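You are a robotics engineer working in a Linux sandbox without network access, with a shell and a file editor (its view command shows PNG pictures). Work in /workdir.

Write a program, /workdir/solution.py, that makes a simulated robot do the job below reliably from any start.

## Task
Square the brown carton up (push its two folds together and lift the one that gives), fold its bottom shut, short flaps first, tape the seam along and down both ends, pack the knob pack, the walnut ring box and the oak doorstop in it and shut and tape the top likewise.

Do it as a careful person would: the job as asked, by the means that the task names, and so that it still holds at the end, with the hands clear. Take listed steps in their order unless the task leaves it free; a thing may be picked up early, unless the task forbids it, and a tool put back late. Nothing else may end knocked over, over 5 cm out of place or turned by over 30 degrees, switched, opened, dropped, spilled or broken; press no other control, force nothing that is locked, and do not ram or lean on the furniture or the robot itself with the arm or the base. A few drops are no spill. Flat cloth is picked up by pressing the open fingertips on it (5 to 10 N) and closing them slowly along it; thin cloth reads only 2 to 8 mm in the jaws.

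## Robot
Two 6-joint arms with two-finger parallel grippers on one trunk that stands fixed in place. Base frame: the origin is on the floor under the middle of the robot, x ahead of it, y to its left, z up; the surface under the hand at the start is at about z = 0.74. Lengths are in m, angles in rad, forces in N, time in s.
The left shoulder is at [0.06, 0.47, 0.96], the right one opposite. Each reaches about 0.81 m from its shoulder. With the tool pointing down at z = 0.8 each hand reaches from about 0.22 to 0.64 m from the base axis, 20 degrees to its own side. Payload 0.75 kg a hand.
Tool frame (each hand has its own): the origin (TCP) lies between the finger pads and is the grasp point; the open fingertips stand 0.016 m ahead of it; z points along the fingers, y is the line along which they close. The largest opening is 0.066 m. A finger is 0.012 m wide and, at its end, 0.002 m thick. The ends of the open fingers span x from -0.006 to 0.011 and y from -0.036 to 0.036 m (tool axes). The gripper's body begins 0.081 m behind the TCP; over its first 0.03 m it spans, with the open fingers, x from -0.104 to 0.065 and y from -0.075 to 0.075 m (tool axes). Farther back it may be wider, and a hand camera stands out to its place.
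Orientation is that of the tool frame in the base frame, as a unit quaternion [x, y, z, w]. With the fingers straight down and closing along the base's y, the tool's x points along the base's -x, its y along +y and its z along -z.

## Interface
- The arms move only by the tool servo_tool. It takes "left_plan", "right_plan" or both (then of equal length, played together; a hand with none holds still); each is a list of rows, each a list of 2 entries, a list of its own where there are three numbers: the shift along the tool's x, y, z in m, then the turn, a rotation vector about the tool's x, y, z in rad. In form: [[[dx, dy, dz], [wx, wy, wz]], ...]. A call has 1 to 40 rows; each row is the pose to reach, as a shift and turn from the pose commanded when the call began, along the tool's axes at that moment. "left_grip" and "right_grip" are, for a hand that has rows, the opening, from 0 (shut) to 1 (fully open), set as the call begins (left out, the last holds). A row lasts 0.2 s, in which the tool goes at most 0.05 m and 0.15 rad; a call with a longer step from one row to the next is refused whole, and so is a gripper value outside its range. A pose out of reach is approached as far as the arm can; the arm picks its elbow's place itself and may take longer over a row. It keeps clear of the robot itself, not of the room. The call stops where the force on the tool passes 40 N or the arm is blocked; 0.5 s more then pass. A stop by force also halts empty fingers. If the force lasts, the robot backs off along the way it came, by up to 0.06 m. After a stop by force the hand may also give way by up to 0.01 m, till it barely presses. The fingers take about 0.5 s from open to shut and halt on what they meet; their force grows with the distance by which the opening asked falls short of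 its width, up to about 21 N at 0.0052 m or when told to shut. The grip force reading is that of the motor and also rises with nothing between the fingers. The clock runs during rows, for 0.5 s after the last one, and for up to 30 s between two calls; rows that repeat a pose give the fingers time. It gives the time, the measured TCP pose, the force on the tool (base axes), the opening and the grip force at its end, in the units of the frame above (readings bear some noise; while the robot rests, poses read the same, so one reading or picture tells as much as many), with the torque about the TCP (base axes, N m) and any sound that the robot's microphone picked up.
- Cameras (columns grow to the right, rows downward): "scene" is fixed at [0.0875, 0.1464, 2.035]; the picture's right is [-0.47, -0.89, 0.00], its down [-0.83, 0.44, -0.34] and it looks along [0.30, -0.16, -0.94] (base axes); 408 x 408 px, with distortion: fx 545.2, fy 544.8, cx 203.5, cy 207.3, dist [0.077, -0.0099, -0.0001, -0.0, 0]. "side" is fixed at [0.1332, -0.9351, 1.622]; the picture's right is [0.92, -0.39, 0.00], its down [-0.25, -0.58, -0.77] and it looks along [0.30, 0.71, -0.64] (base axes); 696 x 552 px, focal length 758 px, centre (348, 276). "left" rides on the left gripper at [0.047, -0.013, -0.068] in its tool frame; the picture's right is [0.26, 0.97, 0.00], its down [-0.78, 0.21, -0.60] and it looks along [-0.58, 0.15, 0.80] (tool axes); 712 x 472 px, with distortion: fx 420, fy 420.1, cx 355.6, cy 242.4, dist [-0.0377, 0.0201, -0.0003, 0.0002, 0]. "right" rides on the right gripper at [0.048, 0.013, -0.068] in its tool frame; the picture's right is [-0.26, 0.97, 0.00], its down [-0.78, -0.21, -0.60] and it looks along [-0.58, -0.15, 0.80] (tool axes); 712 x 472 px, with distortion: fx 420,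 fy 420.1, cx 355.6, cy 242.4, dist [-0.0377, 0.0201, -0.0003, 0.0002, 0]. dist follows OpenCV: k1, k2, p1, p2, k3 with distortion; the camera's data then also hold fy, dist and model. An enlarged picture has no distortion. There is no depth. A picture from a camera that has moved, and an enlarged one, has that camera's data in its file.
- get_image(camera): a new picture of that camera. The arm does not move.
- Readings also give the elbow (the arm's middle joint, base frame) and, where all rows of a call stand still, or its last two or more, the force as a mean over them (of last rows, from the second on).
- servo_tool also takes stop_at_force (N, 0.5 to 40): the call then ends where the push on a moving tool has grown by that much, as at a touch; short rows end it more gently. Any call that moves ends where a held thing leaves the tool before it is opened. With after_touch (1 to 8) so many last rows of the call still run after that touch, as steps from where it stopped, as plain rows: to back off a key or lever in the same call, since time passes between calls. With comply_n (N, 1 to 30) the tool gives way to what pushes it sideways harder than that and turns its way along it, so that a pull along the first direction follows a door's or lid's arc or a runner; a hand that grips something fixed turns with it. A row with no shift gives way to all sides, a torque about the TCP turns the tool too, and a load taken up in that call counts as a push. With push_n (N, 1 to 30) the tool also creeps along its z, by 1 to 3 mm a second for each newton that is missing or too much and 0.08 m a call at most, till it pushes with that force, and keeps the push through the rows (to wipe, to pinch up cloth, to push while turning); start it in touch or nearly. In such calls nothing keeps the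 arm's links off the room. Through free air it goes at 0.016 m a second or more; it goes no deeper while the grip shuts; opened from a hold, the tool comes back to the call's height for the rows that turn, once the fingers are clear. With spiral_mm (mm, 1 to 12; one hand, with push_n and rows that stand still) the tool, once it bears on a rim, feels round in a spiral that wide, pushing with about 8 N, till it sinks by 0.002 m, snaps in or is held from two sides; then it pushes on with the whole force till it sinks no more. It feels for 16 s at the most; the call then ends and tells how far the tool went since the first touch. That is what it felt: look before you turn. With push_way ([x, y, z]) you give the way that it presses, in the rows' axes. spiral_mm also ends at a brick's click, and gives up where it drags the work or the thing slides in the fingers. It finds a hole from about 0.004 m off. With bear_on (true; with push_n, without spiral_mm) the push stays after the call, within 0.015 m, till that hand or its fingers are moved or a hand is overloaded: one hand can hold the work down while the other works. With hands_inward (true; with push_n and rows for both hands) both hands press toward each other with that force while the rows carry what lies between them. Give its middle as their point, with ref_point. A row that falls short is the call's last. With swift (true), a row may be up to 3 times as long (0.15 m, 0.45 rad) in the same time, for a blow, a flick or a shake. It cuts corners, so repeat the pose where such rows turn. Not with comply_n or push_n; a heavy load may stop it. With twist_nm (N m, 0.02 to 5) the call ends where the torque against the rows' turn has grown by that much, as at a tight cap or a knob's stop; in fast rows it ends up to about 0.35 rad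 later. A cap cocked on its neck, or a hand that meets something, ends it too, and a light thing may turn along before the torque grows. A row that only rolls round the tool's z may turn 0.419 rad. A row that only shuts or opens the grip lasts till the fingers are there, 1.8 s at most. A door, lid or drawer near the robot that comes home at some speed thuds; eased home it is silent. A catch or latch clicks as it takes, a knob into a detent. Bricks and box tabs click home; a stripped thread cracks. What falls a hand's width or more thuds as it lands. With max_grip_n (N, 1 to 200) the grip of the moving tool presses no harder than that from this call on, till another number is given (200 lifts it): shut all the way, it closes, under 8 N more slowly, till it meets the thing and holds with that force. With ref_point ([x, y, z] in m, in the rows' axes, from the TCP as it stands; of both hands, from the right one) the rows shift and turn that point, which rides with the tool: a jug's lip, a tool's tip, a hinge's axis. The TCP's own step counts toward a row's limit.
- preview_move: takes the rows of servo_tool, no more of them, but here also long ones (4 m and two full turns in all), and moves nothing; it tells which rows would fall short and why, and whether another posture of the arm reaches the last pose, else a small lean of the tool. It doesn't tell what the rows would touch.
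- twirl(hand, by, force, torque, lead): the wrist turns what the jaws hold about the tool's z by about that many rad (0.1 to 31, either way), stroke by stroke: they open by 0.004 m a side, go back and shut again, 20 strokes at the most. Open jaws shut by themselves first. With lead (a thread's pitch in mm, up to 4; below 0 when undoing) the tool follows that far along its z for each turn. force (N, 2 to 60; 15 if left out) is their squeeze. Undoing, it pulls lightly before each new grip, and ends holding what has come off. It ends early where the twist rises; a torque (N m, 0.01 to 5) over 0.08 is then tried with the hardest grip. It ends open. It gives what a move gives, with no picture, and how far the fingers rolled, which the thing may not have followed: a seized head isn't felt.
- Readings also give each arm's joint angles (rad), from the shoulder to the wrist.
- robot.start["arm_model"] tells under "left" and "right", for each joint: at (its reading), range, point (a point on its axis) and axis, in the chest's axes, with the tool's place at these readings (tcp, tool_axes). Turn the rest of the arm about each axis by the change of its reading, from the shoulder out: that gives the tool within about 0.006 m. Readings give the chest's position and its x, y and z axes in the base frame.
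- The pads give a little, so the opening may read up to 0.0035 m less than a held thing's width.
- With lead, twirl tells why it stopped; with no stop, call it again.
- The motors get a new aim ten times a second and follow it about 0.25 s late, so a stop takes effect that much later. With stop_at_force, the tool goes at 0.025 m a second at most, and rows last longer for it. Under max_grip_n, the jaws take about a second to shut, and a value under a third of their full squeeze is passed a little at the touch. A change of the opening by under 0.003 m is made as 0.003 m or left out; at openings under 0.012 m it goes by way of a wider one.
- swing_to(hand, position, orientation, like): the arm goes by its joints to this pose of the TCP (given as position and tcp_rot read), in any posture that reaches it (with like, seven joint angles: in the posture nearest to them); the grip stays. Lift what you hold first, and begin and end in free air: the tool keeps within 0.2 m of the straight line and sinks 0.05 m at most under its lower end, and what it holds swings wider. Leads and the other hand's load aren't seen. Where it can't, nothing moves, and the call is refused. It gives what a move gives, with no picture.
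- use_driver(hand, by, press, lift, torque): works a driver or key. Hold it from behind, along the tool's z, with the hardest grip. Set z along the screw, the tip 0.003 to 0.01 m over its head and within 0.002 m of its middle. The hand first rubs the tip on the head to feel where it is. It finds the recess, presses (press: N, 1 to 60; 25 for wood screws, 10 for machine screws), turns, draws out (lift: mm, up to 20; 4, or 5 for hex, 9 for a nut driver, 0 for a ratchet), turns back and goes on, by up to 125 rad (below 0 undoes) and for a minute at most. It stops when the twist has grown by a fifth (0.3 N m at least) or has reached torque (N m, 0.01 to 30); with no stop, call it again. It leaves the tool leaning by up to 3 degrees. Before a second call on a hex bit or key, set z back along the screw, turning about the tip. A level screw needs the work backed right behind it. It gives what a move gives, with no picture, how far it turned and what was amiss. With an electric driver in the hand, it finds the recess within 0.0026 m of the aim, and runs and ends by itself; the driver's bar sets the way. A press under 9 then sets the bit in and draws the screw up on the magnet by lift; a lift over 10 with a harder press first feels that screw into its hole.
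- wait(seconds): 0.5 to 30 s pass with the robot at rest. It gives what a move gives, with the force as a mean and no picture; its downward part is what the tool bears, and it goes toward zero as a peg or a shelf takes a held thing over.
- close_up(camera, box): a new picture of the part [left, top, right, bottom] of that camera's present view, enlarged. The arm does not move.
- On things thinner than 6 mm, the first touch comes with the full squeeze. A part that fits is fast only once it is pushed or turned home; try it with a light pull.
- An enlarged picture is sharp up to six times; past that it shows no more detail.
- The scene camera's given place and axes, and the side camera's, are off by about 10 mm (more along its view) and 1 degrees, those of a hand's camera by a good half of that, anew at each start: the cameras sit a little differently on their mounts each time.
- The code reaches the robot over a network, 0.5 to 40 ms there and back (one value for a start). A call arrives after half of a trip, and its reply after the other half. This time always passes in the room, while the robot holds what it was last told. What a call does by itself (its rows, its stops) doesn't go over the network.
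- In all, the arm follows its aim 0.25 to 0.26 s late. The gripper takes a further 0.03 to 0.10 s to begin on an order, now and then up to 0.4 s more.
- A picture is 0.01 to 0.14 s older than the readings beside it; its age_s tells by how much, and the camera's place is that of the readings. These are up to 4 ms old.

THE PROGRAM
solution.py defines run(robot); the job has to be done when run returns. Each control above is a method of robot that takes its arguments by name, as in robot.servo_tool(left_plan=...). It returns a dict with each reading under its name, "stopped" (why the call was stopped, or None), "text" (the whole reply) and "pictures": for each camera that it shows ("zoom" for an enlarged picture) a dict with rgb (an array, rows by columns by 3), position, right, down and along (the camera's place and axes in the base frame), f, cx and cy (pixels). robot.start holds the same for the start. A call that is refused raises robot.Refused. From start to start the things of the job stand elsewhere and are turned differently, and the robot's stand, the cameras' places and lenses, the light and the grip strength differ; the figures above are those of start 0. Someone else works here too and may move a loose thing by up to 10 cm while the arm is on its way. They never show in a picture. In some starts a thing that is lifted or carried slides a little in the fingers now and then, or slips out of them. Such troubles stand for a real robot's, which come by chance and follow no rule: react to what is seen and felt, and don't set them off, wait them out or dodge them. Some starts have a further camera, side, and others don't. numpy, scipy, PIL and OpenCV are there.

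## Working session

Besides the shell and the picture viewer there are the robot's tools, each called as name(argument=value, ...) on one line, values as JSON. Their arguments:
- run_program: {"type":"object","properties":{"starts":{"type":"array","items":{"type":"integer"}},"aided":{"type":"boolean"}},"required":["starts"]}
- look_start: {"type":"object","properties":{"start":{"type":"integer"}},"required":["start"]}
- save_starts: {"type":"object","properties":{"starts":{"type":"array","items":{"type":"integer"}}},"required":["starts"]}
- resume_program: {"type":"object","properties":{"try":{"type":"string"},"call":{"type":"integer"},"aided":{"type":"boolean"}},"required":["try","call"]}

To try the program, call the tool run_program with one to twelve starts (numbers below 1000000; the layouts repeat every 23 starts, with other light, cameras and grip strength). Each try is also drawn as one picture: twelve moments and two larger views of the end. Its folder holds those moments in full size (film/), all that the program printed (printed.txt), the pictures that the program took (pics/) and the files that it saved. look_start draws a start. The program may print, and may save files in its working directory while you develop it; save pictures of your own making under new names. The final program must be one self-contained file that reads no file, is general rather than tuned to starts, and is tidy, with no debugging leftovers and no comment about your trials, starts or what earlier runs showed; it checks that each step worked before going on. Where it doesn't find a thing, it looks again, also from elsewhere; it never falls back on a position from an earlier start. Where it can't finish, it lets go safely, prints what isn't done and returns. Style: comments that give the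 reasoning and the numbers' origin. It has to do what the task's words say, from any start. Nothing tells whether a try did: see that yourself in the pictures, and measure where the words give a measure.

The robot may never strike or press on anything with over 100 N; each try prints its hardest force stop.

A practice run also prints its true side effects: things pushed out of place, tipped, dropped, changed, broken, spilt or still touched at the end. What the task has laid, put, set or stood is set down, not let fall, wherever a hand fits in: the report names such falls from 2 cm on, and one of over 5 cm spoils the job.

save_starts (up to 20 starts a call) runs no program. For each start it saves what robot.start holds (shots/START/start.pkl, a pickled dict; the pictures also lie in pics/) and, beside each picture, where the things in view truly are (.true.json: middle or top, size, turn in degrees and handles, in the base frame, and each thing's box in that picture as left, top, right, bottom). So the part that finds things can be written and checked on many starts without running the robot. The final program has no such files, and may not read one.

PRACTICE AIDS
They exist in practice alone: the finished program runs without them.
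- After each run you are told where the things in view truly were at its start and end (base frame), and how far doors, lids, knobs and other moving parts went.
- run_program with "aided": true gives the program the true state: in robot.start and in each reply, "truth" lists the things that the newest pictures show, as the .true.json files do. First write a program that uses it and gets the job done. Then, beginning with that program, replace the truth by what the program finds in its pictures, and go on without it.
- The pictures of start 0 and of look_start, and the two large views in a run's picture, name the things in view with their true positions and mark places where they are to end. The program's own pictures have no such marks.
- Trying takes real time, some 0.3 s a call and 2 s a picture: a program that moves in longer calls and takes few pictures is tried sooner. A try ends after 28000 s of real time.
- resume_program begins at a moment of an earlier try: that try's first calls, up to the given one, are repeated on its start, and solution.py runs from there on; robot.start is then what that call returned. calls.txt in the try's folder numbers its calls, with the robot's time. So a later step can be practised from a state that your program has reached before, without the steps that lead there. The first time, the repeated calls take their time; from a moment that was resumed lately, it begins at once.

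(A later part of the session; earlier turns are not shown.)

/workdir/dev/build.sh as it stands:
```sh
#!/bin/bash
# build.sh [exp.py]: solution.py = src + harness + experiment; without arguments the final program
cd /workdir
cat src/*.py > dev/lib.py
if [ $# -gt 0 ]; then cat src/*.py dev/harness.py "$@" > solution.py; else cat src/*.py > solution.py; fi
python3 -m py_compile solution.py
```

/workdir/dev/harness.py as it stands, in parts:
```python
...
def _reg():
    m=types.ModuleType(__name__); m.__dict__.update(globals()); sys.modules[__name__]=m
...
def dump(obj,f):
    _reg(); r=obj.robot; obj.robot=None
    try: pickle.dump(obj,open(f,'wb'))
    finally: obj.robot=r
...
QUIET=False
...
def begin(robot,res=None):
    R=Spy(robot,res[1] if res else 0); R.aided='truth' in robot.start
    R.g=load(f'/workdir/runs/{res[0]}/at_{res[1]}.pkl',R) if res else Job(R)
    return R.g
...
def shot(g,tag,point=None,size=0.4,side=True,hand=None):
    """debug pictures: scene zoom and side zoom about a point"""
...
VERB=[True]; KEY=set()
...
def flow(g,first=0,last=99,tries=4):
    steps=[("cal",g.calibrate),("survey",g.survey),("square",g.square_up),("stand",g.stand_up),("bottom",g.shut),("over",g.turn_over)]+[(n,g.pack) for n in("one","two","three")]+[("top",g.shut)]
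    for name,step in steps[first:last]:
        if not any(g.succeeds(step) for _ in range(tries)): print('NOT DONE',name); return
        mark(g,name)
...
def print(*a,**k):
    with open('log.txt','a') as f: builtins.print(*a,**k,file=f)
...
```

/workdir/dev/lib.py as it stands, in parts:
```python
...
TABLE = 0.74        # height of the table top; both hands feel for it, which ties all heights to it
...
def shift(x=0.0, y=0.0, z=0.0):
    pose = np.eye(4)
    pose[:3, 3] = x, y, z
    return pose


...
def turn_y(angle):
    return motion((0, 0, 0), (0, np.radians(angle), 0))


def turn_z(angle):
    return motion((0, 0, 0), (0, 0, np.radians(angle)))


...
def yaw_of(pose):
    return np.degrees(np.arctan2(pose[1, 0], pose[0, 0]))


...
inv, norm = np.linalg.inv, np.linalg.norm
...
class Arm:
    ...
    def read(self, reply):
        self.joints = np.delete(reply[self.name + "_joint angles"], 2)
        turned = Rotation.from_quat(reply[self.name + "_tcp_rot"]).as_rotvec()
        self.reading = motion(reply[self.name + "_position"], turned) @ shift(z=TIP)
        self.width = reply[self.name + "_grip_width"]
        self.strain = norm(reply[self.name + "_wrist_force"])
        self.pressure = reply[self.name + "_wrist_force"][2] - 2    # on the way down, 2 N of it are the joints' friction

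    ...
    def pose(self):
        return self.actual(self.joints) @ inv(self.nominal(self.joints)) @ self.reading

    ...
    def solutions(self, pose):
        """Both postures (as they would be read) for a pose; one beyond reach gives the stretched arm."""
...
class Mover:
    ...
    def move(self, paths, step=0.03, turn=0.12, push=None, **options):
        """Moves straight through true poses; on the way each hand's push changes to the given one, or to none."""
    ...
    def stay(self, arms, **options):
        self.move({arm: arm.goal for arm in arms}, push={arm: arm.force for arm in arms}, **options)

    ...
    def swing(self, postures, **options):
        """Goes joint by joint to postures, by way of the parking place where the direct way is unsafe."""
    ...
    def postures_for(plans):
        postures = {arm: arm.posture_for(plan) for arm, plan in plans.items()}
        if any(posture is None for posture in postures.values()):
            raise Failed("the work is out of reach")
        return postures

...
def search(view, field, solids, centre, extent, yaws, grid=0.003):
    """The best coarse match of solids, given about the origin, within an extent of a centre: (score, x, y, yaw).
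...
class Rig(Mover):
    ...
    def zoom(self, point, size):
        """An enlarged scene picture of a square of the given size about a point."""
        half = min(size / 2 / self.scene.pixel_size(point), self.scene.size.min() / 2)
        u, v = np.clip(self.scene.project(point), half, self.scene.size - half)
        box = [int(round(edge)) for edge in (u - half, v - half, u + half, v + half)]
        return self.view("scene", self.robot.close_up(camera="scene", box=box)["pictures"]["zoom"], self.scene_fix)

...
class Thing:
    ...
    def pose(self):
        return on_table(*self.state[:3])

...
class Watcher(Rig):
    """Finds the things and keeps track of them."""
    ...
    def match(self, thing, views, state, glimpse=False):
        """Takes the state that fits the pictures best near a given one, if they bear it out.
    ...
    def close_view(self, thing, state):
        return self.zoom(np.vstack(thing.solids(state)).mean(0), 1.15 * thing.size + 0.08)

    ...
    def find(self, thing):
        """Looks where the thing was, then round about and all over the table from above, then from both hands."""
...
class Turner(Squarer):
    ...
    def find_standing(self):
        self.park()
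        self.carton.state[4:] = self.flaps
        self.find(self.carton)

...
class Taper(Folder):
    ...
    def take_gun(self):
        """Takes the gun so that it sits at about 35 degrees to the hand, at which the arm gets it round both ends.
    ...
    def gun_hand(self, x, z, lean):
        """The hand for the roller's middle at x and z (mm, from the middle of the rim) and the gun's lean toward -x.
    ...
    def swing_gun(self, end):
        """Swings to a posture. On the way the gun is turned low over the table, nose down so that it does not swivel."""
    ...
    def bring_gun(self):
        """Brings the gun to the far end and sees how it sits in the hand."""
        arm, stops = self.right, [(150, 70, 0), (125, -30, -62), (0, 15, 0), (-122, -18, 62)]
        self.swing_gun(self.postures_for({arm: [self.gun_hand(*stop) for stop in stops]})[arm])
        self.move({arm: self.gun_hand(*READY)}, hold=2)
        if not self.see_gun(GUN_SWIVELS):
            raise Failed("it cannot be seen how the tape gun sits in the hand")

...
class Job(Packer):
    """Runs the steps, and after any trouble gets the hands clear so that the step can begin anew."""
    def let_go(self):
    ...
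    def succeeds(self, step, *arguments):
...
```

```bash
cd /workdir; cat src/b_view.py src/c_cal.py
```

```text
# ---------------------------------------------------------------------------------------- pictures

# The part of the table that the job's things stand on; much of it is bare at any time.
TABLE_PATCH = np.dstack([*np.meshgrid(np.linspace(0.3, 0.6, 60), np.linspace(-0.55, 0.25, 160)),
                         np.full((160, 60), TABLE)])


class View:
    """A picture with its camera; `fix` takes the camera from its reported pose to its true one."""

    def __init__(self, picture, fix, tint=None, hidden=()):
        self.rgb = cv2.GaussianBlur(picture["rgb"].astype(np.float32), (0, 0), 0.8)
        axes = np.column_stack([picture["right"], picture["down"], picture["along"]])
        self.reported = motion(picture["position"], Rotation.from_matrix(axes).as_rotvec())
        self.pose = fix @ self.reported
        self.focal = np.array([picture["f"], picture.get("fy", picture["f"])])
        self.centre = np.array([picture["cx"], picture["cy"]])
        self.radial = picture.get("dist", (0, 0))[:2]
        self.size = np.array(self.rgb.shape[1::-1])
        self.hidden = [solid for solid in hidden if place(inv(self.pose), solid)[:, 2].min() > 0.02]

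        # Log ratios of the channels, taken from those of the grey table, cancel colour cast and shadows.
        red, green, blue = np.log(self.rgb + 8).transpose(2, 0, 1)
        tones = np.dstack([green, red - blue, red - green])
        pixels = self.project(TABLE_PATCH)
        ground = sample(tones, pixels)[self.shows(pixels)]
        ground = ground if len(ground) > 50 else tones[::8, ::8].reshape(-1, 3)
        ground = ground[ground[:, 0] > np.percentile(ground[:, 0], 85) - 0.5]
        apart = np.abs(ground[:, 1] - (np.percentile(ground[:, 1], 25) if tint is None else tint[0]))
        ground = np.median(ground[apart <= apart.min() + 0.06], axis=0)
        self.tint = ground[1:] if tint is None else tint
        self.light, self.warm, self.red = (tones - np.float32([ground[0], *self.tint])).transpose(2, 0, 1)

    def project(self, points, pose=None):
        local = place(inv(self.pose if pose is None else pose), points)
        flat = local[..., :2] / np.maximum(local[..., 2:], 0.01)
        r2 = np.minimum((flat ** 2).sum(-1, keepdims=True), 2.0)
        return self.centre + self.focal * flat * (1 + self.radial[0] * r2 + self.radial[1] * r2 ** 2)

    def shows(self, pixels, margin=3):
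        return np.all((pixels >= margin) & (pixels < self.size - margin), axis=-1)

    def pixel_size(self, point):
        return place(inv(self.pose), point)[..., 2] / self.focal[0]

    def onto(self, points, height):
        """Where the lines of sight through points meet a level plane."""
        rays = points - self.pose[:3, 3]
        return self.pose[:3, 3] + rays * ((height - self.pose[2, 3]) / rays[..., 2:])

    def mask(self, solids):
        """Which pixels lie within the outline of any of the convex solids."""
        mask = np.zeros(self.rgb.shape[:2], np.uint8)
        for solid in solids:
            cv2.fillConvexPoly(mask, cv2.convexHull(np.int32(self.project(solid) * 16)), 1, shift=4)
        return mask

    def covers(self, solids, pixels):
        return sample(self.mask(solids), pixels[None])[0] > 0


def sample(image, pixels, outside=0.0):
    return cv2.remap(image, pixels.astype(np.float32), None, cv2.INTER_LINEAR, borderValue=outside)


class Edges:
    """Points on the outline of convex solids, each matched to the place nearby where a field drops.

    A field is a picture that is about 1 on the thing looked for and about 0 on the table.
    """

    def __init__(self, view, field, solids, reach, hidden=()):
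        corners = np.vstack(solids)
        pixels = view.project(corners)
        scale = view.pixel_size(corners.mean(0))
        shares, normals, start = [], [], 0
        for solid in solids:
            hull = start + cv2.convexHull(pixels[start:start + len(solid)].astype(np.float32),
                                          returnPoints=False).ravel()
            for a, b in zip(hull, np.roll(hull, -1)):
                along = pixels[b] - pixels[a]
                count = min(int(norm(along) * scale / 0.003 + 0.7), 200)
                for t in (np.arange(count) + 0.5) / max(count, 1):
                    shares.append(np.bincount([a, b], [1 - t, t], len(corners)))
                    normals.append(np.array([along[1], -along[0]]) / norm(along))
            start += len(solid)
        shares, normals = np.array(shares), np.array(normals)
        points = view.project(shares @ corners)
        beside = points + normals * max(0.002 / scale, 3)
        outline = ~view.covers(solids, beside)
        free = outline & view.shows(points, 6) & ~view.covers([*view.hidden, *hidden], beside)
        self.expected, self.in_sight = int(free.sum()), free.sum() / max(outline.sum(), 1)

        # The drop across 3 pixels to either side, at each offset along the outward normal.
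        offsets = np.arange(-int(reach / scale) - 5, int(reach / scale) + 6)
        lines = points[:, None] + offsets[:, None] * normals[:, None]
        aside = normals[:, None, ::-1] * (1.5, -1.5)
        profile = sum(sample(field, lines + k * aside, np.nan) for k in (-1, 0, 1)) / 3
        drop = np.nan_to_num(cv2.filter2D(profile, -1, np.array([[1, 2, 2, 0, -2, -2, -1]]) / 5))
        weight = 1 - 0.5 * (offsets / offsets[-1]) ** 2
        best = 4 + np.argmax((drop * weight)[:, 4:-4], axis=1)
        before, peak, after = (drop[np.arange(len(best)), best + k] for k in (-1, 0, 1))
        keep = free & (peak > 0.2) & (peak >= np.maximum(before, after))
        offset = offsets[best] + 0.5 * (after - before) / np.maximum(2 * peak - before - after, 1e-6)
        self.view, self.scale = view, scale
        self.shares, self.normals = shares[keep], normals[keep]
        self.found = (points + offset[:, None] * normals)[keep]

    def gaps(self, solids, camera=None):
        """How far the solids' outline lies from the edges found, in millimetres."""
        pixels = self.view.project(self.shares @ np.vstack(solids), camera)
        return ((pixels - self.found) * self.normals).sum(1) * self.scale * 1000

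    def support(self, solids, within):
        """The share of the outline that lies within so many millimetres of an edge."""
        return (np.abs(self.gaps(solids)) < within).sum() / max(self.expected, 1)


def robust(gaps, scale=1.0):
    """Residuals whose squares level off, so that stray edges have little say."""
    return np.sign(gaps) * scale * np.sqrt(np.log1p((gaps / scale) ** 2))


def fit(views, field, shape, guess, spread, reaches=(0.012, 0.006, 0.003), within=2.0):
    """Adjusts the numbers that `shape` takes until its outline lies on the pictures' edges.

    Returns them with the share of the visible outline that agrees and the share that is visible.
    """
    def residuals(steps, scale):
        solids = shape(guess + steps * spread)
        return np.concatenate([steps] + [robust(e.gaps(solids), scale) / scale for e in edges])

    steps = np.zeros(len(guess))
    for reach in reaches:
        edges = [Edges(view, field(view), shape(guess + steps * spread), reach) for view in views]
        steps = least_squares(residuals, steps, args=(300 * reach,), max_nfev=15).x
    found = guess + steps * spread
    support = np.average([e.support(shape(found), within) for e in edges], weights=[e.expected + 1 for e in edges])
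    return found, support, max(e.in_sight for e in edges)


def search(view, field, solids, centre, extent, yaws, grid=0.003):
    """The best coarse match of solids, given about the origin, within an extent of a centre: (score, x, y, yaw).

    The field should be high within the solids and low in a band around them. The picture is laid out
    on a level plane for this, so that the shape looks much the same everywhere.
    """
    corners = np.vstack(solids)
    height = centre[2] + corners[:, 2].mean()
    half = int((1.15 * norm(view.onto(corners + centre, height)[:, :2] - centre[:2], axis=1).max() + 0.015) / grid)
    play = np.int32(np.divide(extent, grid))
    xs, ys = np.meshgrid(*(centre[i] + np.arange(-half - play[i], half + play[i] + 1) * grid for i in (0, 1)))
    field = np.where(view.mask(view.hidden), 0.3, np.clip(field, 0, 1)).astype(np.float32)
    flat = sample(field, view.project(np.dstack([xs, ys, np.full_like(xs, height)])), 0.3)
    band = cv2.getStructuringElement(cv2.MORPH_ELLIPSE, (2 * int(0.008 / grid) + 1,) * 2)
    best = (-np.inf,)
    for yaw in yaws:
        mask = np.zeros((2 * half + 1,) * 2, np.float32)
        for solid in solids:
            shadow = view.onto(place(shift(*centre) @ turn_z(yaw), solid), height)[:, :2] - centre[:2]
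            cv2.fillConvexPoly(mask, cv2.convexHull(np.int32((shadow / grid + half) * 16)), 1, shift=4)
        around = cv2.dilate(mask, band) - mask
        scores = cv2.matchTemplate(flat, mask / mask.sum() - around / around.sum(), cv2.TM_CCORR)
        _, top, _, spot = cv2.minMaxLoc(scores)
        best = max(best, (top, *(centre[:2] + (spot - play) * grid), yaw))
    return best


# ------------------------------------------------------------------------------------- calibration

def darkness(view):
    """The field of the black fingers: the brightest colour channel, on a log scale, from the picture's median."""
    bright = np.log(view.rgb.max(2) + 15)
    return 1.4 * (np.median(bright) - bright)


class Rig(Mover):
    """The arms and the cameras, measured against each other and against the table."""

    # The errors to be expected, after the robot's description: joint offsets and shift; a camera's pose.
    ARM_SPREAD = np.r_[np.radians([0.5, 0.5, 0.5, 2.5, 2.5, 2.5]), [0.006] * 3]
    CAMERA_SPREAD = np.r_[[0.010] * 3, [np.radians(1.0)] * 3]

    def __init__(self, robot):
        super().__init__(robot)
        self.scene_fix, self.tints = np.eye(4), {}
        self.scene = View(robot.start["pictures"]["scene"], self.scene_fix)
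        self.mounts = {arm: np.eye(4) for arm in self.arms}
        self.sightings, self.touches, self.unknowns = [], [], np.zeros(24)

    def view(self, camera, picture, fix):
        view = View(picture, fix, self.tints.get(camera), self.left.solids() + self.right.solids())
        self.tints[camera] = view.tint
        return view

    def overview(self):
        return self.view("scene", self.robot.get_image(camera="scene")["pictures"]["scene"], self.scene_fix)

    def zoom(self, point, size):
        """An enlarged scene picture of a square of the given size about a point."""
        half = min(size / 2 / self.scene.pixel_size(point), self.scene.size.min() / 2)
        u, v = np.clip(self.scene.project(point), half, self.scene.size - half)
        box = [int(round(edge)) for edge in (u - half, v - half, u + half, v + half)]
        return self.view("scene", self.robot.close_up(camera="scene", box=box)["pictures"]["zoom"], self.scene_fix)

    def hand_view(self, arm):
        picture = self.robot.get_image(camera=arm.name)["pictures"][arm.name]
        view = self.view(arm.name, picture, arm.pose @ self.mounts[arm] @ inv(arm.reading))
        view.hidden += [place(arm.pose, np.vstack([tip, tip[:4] + 1.3 * (tip[4:] - tip[:4])]))
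                        for tip in fingers(arm.width)]
        return view

    def calibrate(self):
        """Shows each hand to the scene camera in ten postures and to its own camera, and solves for all errors."""
        self.swing({arm: arm.parked(arm.posture[3:]) for arm in self.arms}, grip=1.0)
        backdrop = self.overview()
        for arm in self.arms:
            self.approach({arm: [shift(0.31, arm.side * 0.1 - 0.1, 0.86) @ DOWN]}, hold=2)
            self.measure_mount(arm)
            for posture in self.showing_postures(arm, backdrop):
                self.swing({arm: posture}, hold=2)
                view = self.zoom(place(arm.pose, (0, 0, -0.02)), 0.2)
                self.sightings.append((arm, arm.joints, inv(arm.nominal(arm.joints)) @ arm.reading, view))
            self.park(arm)
        if self.solve(coarse=True) < 0.5:
            raise Failed("the fingertips are not seen where the arms put them")

    def measure_mount(self, arm):
        """The fingers seem displaced in the hand's own picture by just what its camera is off."""
        def displaced(x):
            return shift(*eye) @ motion(x[:3], x[3:]) @ shift(*-eye)

        view = self.hand_view(arm)
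        eye = place(inv(arm.pose), view.pose[:3, 3])
        view.hidden = [place(arm.pose, root) for root in whole_fingers(FULL_OPEN, 30)]
        tips = [np.vstack([tip[:4], tip[:4] + 0.9 * (tip[4:] - tip[:4])]) for tip in fingers(FULL_OPEN)]
        found, support, _ = fit([view], darkness, lambda x: [place(arm.pose @ displaced(x), tip) for tip in tips],
                                np.zeros(6), 0.6 * self.CAMERA_SPREAD, (0.015, 0.008, 0.004, 0.002))
        if support > 0.6:
            self.mounts[arm] = inv(displaced(found))

    @staticmethod
    def showing_postures(arm, backdrop):
        """Widely spread postures, with the wrist bent either way, that show the fingertips against a light ground."""
        light = cv2.erode(backdrop.light, np.ones((9, 9)))
        spread = np.random.default_rng(0)
        last = arm.posture
        for branch, leans in [(0, (10, 40)), (0, (40, 70))] * 3 + [(1, (65, 95)), (1, (30, 80))] * 2:
            for _ in range(1500):
                x, y, z = spread.uniform((0.28, -0.18, 0.82), (0.52, 0.22, 0.96))
                azimuth, lean, roll = spread.uniform((-50, leans[0], -180), (90, leans[1], 180))
                pose = (shift(x, arm.side * y - 0.04, z) @ turn_z(arm.side * azimuth) @ turn_x(-arm.side * lean)
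                        @ DOWN @ turn_z(roll))
                tips = backdrop.project(place(pose, np.vstack(fingers(FULL_OPEN))))
                if not backdrop.shows(tips, 20).all() or sample(light, tips[None]).min() < -0.5:
                    continue
                posture = arm.solutions(pose)[branch]
                if (np.all((posture > arm.limits[:, 0] + 0.2) & (posture < arm.limits[:, 1] - 0.2))
                        and distance(arm.actual(posture), pose)[0] < 0.001 and abs(posture[4]) > 0.4
                        and norm((posture - last)[3:]) > 0.9 and arm.stays_clear([posture], TABLE + 0.08)
                        and not backdrop.covers([place(pose, part) for part in HAND_BODY], tips).any()):
                    last = posture
                    yield posture
                    break

    def solve(self, coarse=False):
        """Fits arms and scene camera to the sightings and touches. Returns the share of edges that agree."""
        def unpack(x):
            eye = self.scene.reported[:3, 3]
            errors = {arm: x[6 + 9 * i:15 + 9 * i] * self.ARM_SPREAD for i, arm in enumerate(self.arms)}
            step = x[:6] * self.CAMERA_SPREAD
            return shift(*eye) @ motion(step[:3], step[3:]) @ shift(*-eye), errors

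        def poses(records, errors):
            return [arm.actual(joints, errors[arm]) @ trim for arm, joints, trim, *_ in records]

        def residuals(x, scale):
            fix, errors = unpack(x)
            seen = [robust(e.gaps([place(pose, tips)], fix @ e.view.reported), scale) / scale
                    for e, pose in zip(edges, poses(self.sightings, errors))]
            felt = [(place(pose, np.vstack(fingers(0)))[:, 2].min() - TABLE) / 0.0003
                    for pose in poses(self.touches, errors)]
            return np.concatenate([*seen, felt, x])

        tips = np.vstack(fingers(FULL_OPEN))
        for scale in [4.0] * coarse + [1.5, 0.8]:
            fix, errors = unpack(self.unknowns)
            edges = []
            for (*_, view), pose in zip(self.sightings, poses(self.sightings, errors)):
                view.pose, view.hidden = fix @ view.reported, []
                if scale > 2:   # at first the fingers may be centimetres from where they are expected
                    about = [place(pose, tip) - pose[:3, 3] for tip in fingers(FULL_OPEN)]
                    match = search(view, darkness(view), about, pose[:3, 3], (0.05, 0.05), [0], grid=0.002)
                    pose = shift(*(match[1:3] - pose[:2, 3])) @ pose
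                edges.append(Edges(view, darkness(view), [place(pose, tip) for tip in fingers(FULL_OPEN)], 0.005,
                                   [place(pose, part) for part in HAND_BODY + whole_fingers(FULL_OPEN, 42)]))
            self.unknowns = least_squares(residuals, self.unknowns, args=(scale,), max_nfev=25).x
        self.scene_fix, errors = unpack(self.unknowns)
        self.scene.pose = self.scene_fix @ self.scene.reported
        for arm in self.arms:
            arm.errors = errors[arm]
            arm.goal = shift(*-arm.lead) @ arm.actual(arm.posture)
        return np.mean([e.support([place(pose, tips)], 1.0) for e, pose in zip(edges, poses(self.sightings, errors))])
```

```bash
cd /workdir; python3 - <<'E'
import glob,re
for f in sorted(glob.glob('runs/09[0-9]_*/trace.txt')+glob.glob('runs/10*/trace.txt')):
    L=open(f).read().splitlines(); prev=None; gun=None
    for i,l in enumerate(L):
        m=re.search(r' r \[.*?w(\d+)',l)
        if m:
            w=int(m[1])
            if prev and 19<=prev<=25 and w<12 and any(k in l for k in('gun','roll','tape','park','hold_down')):
                after=[re.search(r'\[gun.*?t\d+\]',x) for x in L[i:i+6]]; before=[re.search(r'\[gun.*?t\d+\]',x) for x in L[i-3:i]]
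                print(f.split('/')[1],l[:48],'| before',[b[0] for b in before if b][-1:],'after',[a[0] for a in after if a][-1:])
            prev=w
E
cat src/i_flaps.py
```

```text
090_start5 731 servo take_gun<seal r [460 -412 922] c[-39 7 | before [] after ['[gun [436 -492 769] 40 t0]']
091_start3 346 servo settle<take_gun r [435 -440 837] c[29  | before [] after ['[gun [456 -422 769] 9 t0]']
091_start5 364 servo settle<take_gun r [388 -437 835] c[31  | before [] after []
092_start2 440 servo settle<take_gun r [404 -468 823] c[-5  | before [] after []
093_start10 384 servo settle<take_gun r [423 -514 831] c[32  | before [] after []
094_start24 509 servo settle<put_gun_back r [412 -446 912] c | before ['[gun [446 -415 944] 13 t57]'] after ['[gun [372 -479 771] 22 t5]']
094_start28 614 servo swing<swing_gun r [442 -459 1045] c[-1 | before ['[gun [448 -388 975] 19 t67]'] after []
096_start28 885 servo swing<swing_gun r [411 -423 1014] c[-1 | before ['[gun [408 -384 1003] 63 t77]'] after ['[gun [238 -310 764] 102 t116]']
096_start32 558 servo bring_gun<shut r [578 -177 1065] c[43  | before ['[gun [526 -153 1074] 93 t92]'] after ['[gun [518 -319 779] 150 t170]']
099_start43 396 servo swing<swing_gun r [463 -505 1138] c[24 | before ['[gun [347 -19 1141] 158 t89]'] after []
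100_start48 690 servo swing<swing_gun r [428 -335 1022] c[-6 | before ['[gun [398 -343 985] 152 t66]'] after ['[gun [394 -548 768] 150 t177]']
101_start62 347 servo settle<take_gun r [407 -590 861] c[8 - | before [] after ['[gun [428 -593 769] 10 t0]']


# ------------------------------------------------------------------------------------------- flaps

TAPE_YAW = -36      # with the seam at this slant, the right arm gets the tape gun round both ends


def on_flap(angle, radius, gap):
    """A point outside a flap that is folded by an angle: how far inward of its crease, and how far above."""
    return radius * sin(angle) - gap * cos(angle), radius * cos(angle) + gap * sin(angle)


class Folder(Turner):
    """Folds the upper flaps.

    The fingertips hardly slide on card, so they follow the flaps' arcs. At first they also draw toward the
    creases, which holds the light carton down.
    """

    def fold_along(self, angles, hands, force, backing=None):
        """Folds in small stages with the force that the creases take, against each other or a hand that backs the carton."""
        for before, angle in itertools.pairwise(angles):
            ahead = {arm: (hands(angle + 1)[arm] - pose)[:3, 3] for arm, pose in hands(angle).items()}
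            paths = together([hands(a) for a in np.linspace(before, angle, 4)])
            push = {arm: force * way / norm(way) for arm, way in ahead.items()}
            if backing:     # its joints' friction bears the rest
                paths[backing], push[backing] = backing.goal, np.r_[-0.65 * sum(push.values())[:2], backing.force[2]]
            self.move(paths, step=0.008, push=push)
            if backing:     # else the carton would tip instead
                self.catch_up([backing], 0.006, LEVEL)
            self.catch_up(ahead, within=0.004)
            self.debug(angle)
            if any((arm.goal - arm.pose)[:3, 3] @ way / norm(way) > 0.008 for arm, way in ahead.items()):
                raise Failed("the flaps jam")

    def fold_short_flaps(self):
        """Creases both short flaps far inward and holds them there, so that they stay about level by themselves.

        A flap springs back by a little less than half, and the long flaps pass over the short ones from 82 degrees on.
        """
        def tips(inward, up, lean=25):
            return {arm: self.carton.facing(-90) @ turn_z(90) @ shift(0, arm.side * (HALF_LENGTH - inward), self.rim + up)
                    @ arm.leaning(lean, 0) @ shift(x=-0.0035) for arm in self.arms}

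        def hands(angle):
            inward, up = on_flap(angle, np.interp(angle, (0, 50), (0.056, 0.042)), 0.004)
            return tips(inward, up - BOARD, np.interp(angle, (100, 140), (25, 10)))

        def plan():
            self.turn_by_flap(on_table(*WORK, -90), slack=2.0)
            return together([tips(-0.05, 0.10), tips(-0.02, 0.053), hands(90), hands(155)])

        self.close_in(self.carton, plan, grip=0.0)
        self.settle(tips(-0.02, 0.053), within=0.003)
        self.fold_along((0, 15, 35, 60, 85, 110, 135), hands, 3.5)
        self.move(together([hands(145), hands(155)]), step=0.008, push={arm: arm.force for arm in self.arms})
        self.debug(155)
        self.robot.wait(seconds=20)
        self.move(together([tips(0.03, -0.03, 15), tips(0.036, 0.05), tips(0, 0.10)]), step=0.012)
        before = self.carton.pose
        self.expect(before, self.rim, short=85)
        self.find_standing()
        self.debug("creased")
        if distance(before, self.carton.pose)[0] > 0.02:
            raise Failed("the carton slid aside as the short flaps were folded")

    def on_long_flap(self, arm, inward, up, lean=None):
        """A hand with its fingertips on its long flap; the shut right one faces the gap of the open left one.

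        The right arm comes square to the seam, so it has to lean less, and the other way up, to stay within its wrist's range.
        """
        attitude = arm.leaning(lean or 45, 90) if arm is self.left else arm.leaning(28, -90)
        return (self.carton.facing(TAPE_YAW) @ shift(-0.01, arm.side * (HALF_WIDTH - inward), self.rim + up)
                @ attitude @ shift(x=-0.0035))

    def fold_long_flaps(self):
        """Folds the long flaps in turn; then the left hand reaches over the seam and holds both, which frees the right.

        The left hand backs the wall while the right one folds, which then holds the carton down for the left one.
        """
        left, right, hand = self.left, self.right, self.on_long_flap

        def arc(arm, angle, gap=0.005):
            return {arm: hand(arm, *on_flap(angle, np.interp(angle, (0, 45), (0.054, 0.046)), gap))}

        def plan():
            (self.turn_by_walls if self.flaps[2] else self.turn_by_flap)(on_table(*WORK - 0.008, TAPE_YAW))
            return together([{arm: hand(arm, *spot) for arm in self.arms}
                             for spot in ((-0.06, 0.10), (-0.005, 0.054), (0.046, 0.005))])

        self.close_in(self.carton, plan, grip={left: 1.0, right: 0.0})
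        self.settle({left: hand(left, -0.02, 0.008), **arc(right, 0, gap=0.025)}, within=0.003)
        self.settle({left: hand(left, -0.003, 0.008), **arc(right, 0, gap=0.008)}, within=0.003, step=0.008)
        self.flaps = self.flaps[:2] + (65, 65)      # from now on they are shut, or sprung back to about 50 degrees
        self.fold_along((0, 15, 30, 48, 70), partial(arc, right), 5.5, backing=left)
        self.press(arc(right, 90), 10, within=4, step=0.008)
        self.debug("one")
        self.settle({left: [hand(left, -0.02, 0.015), arc(left, 0, gap=0.02)[left]]}, within=0.004, step=0.015)
        self.fold_along((0, 15, 30, 48, 70), partial(arc, left), 5.5, backing=right)
        self.move({**arc(left, 90), **arc(right, 90)}, step=0.008, push={arm: (0, 0, -7) for arm in self.arms})
        self.carton.state[4:] = 90
        self.glance(self.carton)
        self.debug("shut")
        self.settle({left: [hand(left, 0.05, 0.021, 55), hand(left, 0.082, 0.021, 58)]}, 0.006, LEVEL, step=0.008)
        self.press({left: hand(left, 0.082, 0.006, 58)}, 20, step=0.008)
        left.busy = True
        self.move({right: hand(right, 0.0, 0.10)})
        self.park(right)
        self.debug("held")
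        if abs(left.pose[2, 3] - TABLE - self.rim - 0.006) > 0.007 or not self.glance(self.carton, glimpse=True):
            raise Failed("the long flaps do not lie flat")
```

```bash
cd /workdir; ls runs/100_start48/ | grep -v -E "^see_|^shot_" ; ls runs/100_start48/pics | tail -30; cat dev/ld.py | head -40; grep -n "see tape" runs/100_start48/log.txt | tail -14; cat dev/t6.py
```

```text
calls.txt
film.png
log.txt
printed.txt
solution.py
tape_0444_0.jpg
tape_0444_1.jpg
tape_0444_2.jpg
trace.txt
import sys,pickle,glob,time; sys.path.insert(0,'/workdir/dev')
import lib; from lib import *
sys.modules['<run_path>']=lib
np.set_printoptions(precision=3, suppress=True, linewidth=200)
def load(p): return pickle.load(open(sorted(glob.glob('/workdir/runs/'+p))[-1],'rb'))
def tile(ims,cols,w):
    ims=[cv2.resize(np.uint8(np.clip(i,0,255)),(w,int(w*ims[0].shape[0]/ims[0].shape[1])),interpolation=cv2.INTER_AREA) for i in ims]
    ims+=[ims[0]*0]*(-len(ims)%cols)
    cv2.imwrite('/workdir/dev/m.png',np.vstack([np.hstack(ims[i:i+cols]) for i in range(0,len(ims),cols)])[...,::-1])
def draw(view,solids,found=(),k=1,col=(0,255,0),im=None):
    im=cv2.resize(view.rgb,None,fx=k,fy=k,interpolation=cv2.INTER_CUBIC).clip(0,255).astype(np.uint8) if im is None else im
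    for s in solids: cv2.polylines(im,[cv2.convexHull(np.int32(((view.project(s)+.5)*k-.5)*16))],True,col,1,cv2.LINE_AA,4)
    for p in found: cv2.circle(im,tuple(np.int32((p+.5)*k)),1,(255,0,0),-1)
    return im
import json
def picture(path):
    path=sorted(glob.glob('/workdir/runs/'+path))[-1]
    d=json.load(open(path[:-4]+'.json')); d['rgb']=cv2.imread(path)[...,::-1]; return d
def campose(p):
    P=shift(*p['position']); P[:3,:3]=Rotation.from_matrix(np.column_stack([p['right'],p['down'],p['along']])).as_matrix(); return P
def recon(g,arm,run,pic,start):
    """sets the arm to where it was when its hand picture was taken; returns the view"""
    S=pickle.load(open(f'/workdir/shots/{start}/start.pkl','rb')); a0=Arm(arm.name,S)
    mount=inv(a0.reading)@campose(S['pictures'][arm.name]); p=picture(f'{run}/pics/{pic}_{arm.name}.png')
    arm.reading=campose(p)@inv(mount); sol=a0.solutions(arm.reading)
    arm.joints=min(sol,key=lambda q:np.abs(q[3])+10*np.any((q<a0.limits[:,0]-.03)|(q>a0.limits[:,1]+.03)))
    class R: get_image=staticmethod(lambda camera:{'pictures':{camera:p}})
    g.robot=R; return g.hand_view(arm)
def picmap(run):
    d='/workdir/runs/'+run
    calls=[int(l.split()[0]) for l in open(d+'/calls.txt') if 'close_up' in l or 'get_image' in l]
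    pics=sorted((p.split('/')[-1] for p in glob.glob(d+'/pics/*.png') if '/000_' not in p),key=lambda p:int(p.split('_')[0]))
    return dict(zip(calls,pics)) if len(calls)==len(pics) else print(run,len(calls),len(pics))
lib.orange_or_red=lib.crimson
246:722 see tape g [342 331] [-158] 0.00 0.18 | ([0.395, -0.549], 150.0)
247:724 see tape g [ 334 -507] [162] 0.15 0.95 | ([0.395, -0.549], 150.0)
248:727 see tape g [ 531 -614] [-28] 0.34 0.92 | ([0.395, -0.549], 150.0)
249:730 see tape g [ 414 -546] [134] 0.61 0.41 | ([0.395, -0.549], 150.0)
250:733 see tape g [ 565 -639] [-30] 0.35 1.00 | ([0.395, -0.549], 150.0)
251:736 see tape g [ 595 -215] [90] 0.20 1.00 | ([0.395, -0.549], 150.0)
254:740 see tape g [ 348 -520] [171] 0.14 0.97 | ([0.395, -0.549], 150.0)
255:742 see tape g [ 343 -521] [172] 0.14 0.98 | ([0.395, -0.549], 150.0)
256:744 see tape g [282 304] [-158] 0.00 0.18 | ([0.395, -0.549], 150.0)
257:746 see tape g [ 347 -522] [174] 0.13 0.96 | ([0.395, -0.549], 150.0)
258:749 see tape g [ 540 -619] [-29] 0.33 1.00 | ([0.395, -0.549], 150.0)
259:752 see tape g [ 414 -546] [134] 0.60 0.42 | ([0.395, -0.549], 150.0)
260:755 see tape g [ 541 -625] [-30] 0.38 1.00 | ([0.395, -0.549], 150.0)
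261:758 see tape g [ 600 -207] [87] 0.20 1.00 | ([0.395, -0.549], 150.0)
from dry import *
def one(n):
    g=setup(n,0); g.items=[]; g.expect(on_table(*WORK-.008,TAPE_YAW),RIM_BOTTOM_UP,85,65); g.moved=None; g.gun_home=g.gun.pose; g.gun.seen=False; out=[]
    g.grip=lambda arms,w:(Job.grip(g,arms,w),setattr(g.right,'width',.022) if w==0 else 0)
    for k in range(8):
        st=np.r_[g.rng.uniform(.33,.55),g.rng.uniform(-.55,-.25),g.rng.uniform(-180,180)]; g.fallen_gun.state[:]=st; g.park(); g.hits={}
        try: g.turn_gun_over(); out.append('ok'+''.join(' %s:%s:%.0f'%(k[0],k[1][-12:],v*1e3) for k,v in g.hits.items()))
        except Failed as e: out.append('%s %s'%(np.round(st,2),str(e)[:30]))
    print(n,g.gun_home[:2,3].round(2),' | '.join(out),flush=True)
from multiprocessing import Pool
Pool(2).map(one,range(0,23,2),1)ls: cannot access 'runs/100_start48/pics': No such file or directory
```

```bash
cd /workdir; df -h /workdir | tail -1; cat > dev/drop.py <<'E'
def gun_truth(g,tag):
    R=g.robot; n=R.n; R.get_image(camera='scene'); u=R.T['red tape gun']
    if u['n']<=n: print(R.n,tag,'GUN NOT SEEN'); return None
    print(R.n,tag,'GUN',np.int32(np.array(u['centre'])*1e3),'yaw',u['yaw'],'tilt',u.get('tilt'),'handle',np.int32(np.array(u['handles'][0])*1e3)); return u
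def fallen_state(u):
    d=np.subtract(u['handles'][0],u['centre']); return np.r_[u['centre'][:2],np.degrees(np.arctan2(d[1],d[0])-np.arctan2(17,-94))]
_m=Watcher.match
def _tm(s,thing,views,state,glimpse=False):
    if thing is not s.fallen_gun: return _m(s,thing,views,state,glimpse)
    R=s.robot; u=R.T['red tape gun']; thing.state=fallen_state(u); thing.seen=thing.known=True
    for v in views: v.rgb=v.rgb.astype(np.float16)
    _reg(); pickle.dump((views,u,thing.state),open(f'fallen_{R.n:04d}.pkl','wb')); return True
Watcher.match=_tm
_d5=Job.debug
def _dbg5(s,*a):
    if isinstance(a[0],str) and a[0] in('hung','rocked'): gun_truth(s,a[0]); shot(s,a[0],s.right.pose[:3,3]-(0,0,.1),0.5)
    else: _d5(s,*a)
Job.debug=_dbg5
@guarded
def run(robot):
    global QUIET; QUIET=True; VERB[0]=False
    g=begin(robot); R=g.robot; flow(g,0,5); arm=g.right
    seed=int(R.start['left_position'][0]*1e4)
    def turning(z,lean,share,tilt=66):
        first=yaw_of(arm.pose@inv(g.held)@turn_y(-90))
        for sh in np.linspace(.15,share,3):
            hand=shift(.43,-.35,TABLE+z)@turn_z(first+sh*150)@turn_y(tilt)@turn_z(lean)@g.held
            g.swing({arm:np.clip(max(arm.solutions(hand),key=lambda j:j[4]),*arm.limits.T)},hold=0)
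    def end():
        stops=[(150, 70, 0), (125, -30, -62), (0, 15, 0), (-122, -18, 62)]
        g.swing_gun(g.postures_for({arm:[g.gun_hand(*s) for s in stops]})[arm])
    def ready(): g.bring_gun()
    def top(): end(); g.move({arm:g.gun_hand(-60,110,0)})
    kinds=[('A',lambda:turning(.25,0,.4)),('B',lambda:turning(.22,20,.8)),('end',end),('ready',ready),('A',lambda:turning(.25,0,.85)),('B',lambda:turning(.22,20,.4)),('top',top)]
    for i in range(7):
        tag,go=kinds[(i+seed)%7]
        def drop():
            g.find(g.gun); g.find_standing(); g.take_gun(); go(); gun_truth(g,'before '+tag)
            g.stay([arm],grip=0.6,hold=5); arm.load=[]; g.let_go()
        if not g.succeeds(drop): continue
        u=gun_truth(g,'after '+tag)
        if u is None: return
        shot(g,'dropped',(*u['centre'][:2],.77),0.5)
        for k in range(3):
            if u.get('tilt',0)<25: break
            if u['tilt']<150: print('ODD'); return
            g.fallen_gun.state=fallen_state(u); g.fallen_gun.seen=True
            g.match(g.fallen_gun,[g.zoom((.43,-.38,TABLE),.75),g.close_view(g.fallen_gun,g.fallen_gun.state)],g.fallen_gun.state)
            g.succeeds(g.turn_gun_over); g.fallen_gun.seen=False; u=gun_truth(g,'turned')
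            if u is None: return
    g.succeeds(g.tidy_gun)
E
dev/build.sh dev/drop.py
```

```text
/dev/vda        252G   15G   67G  18% /
```

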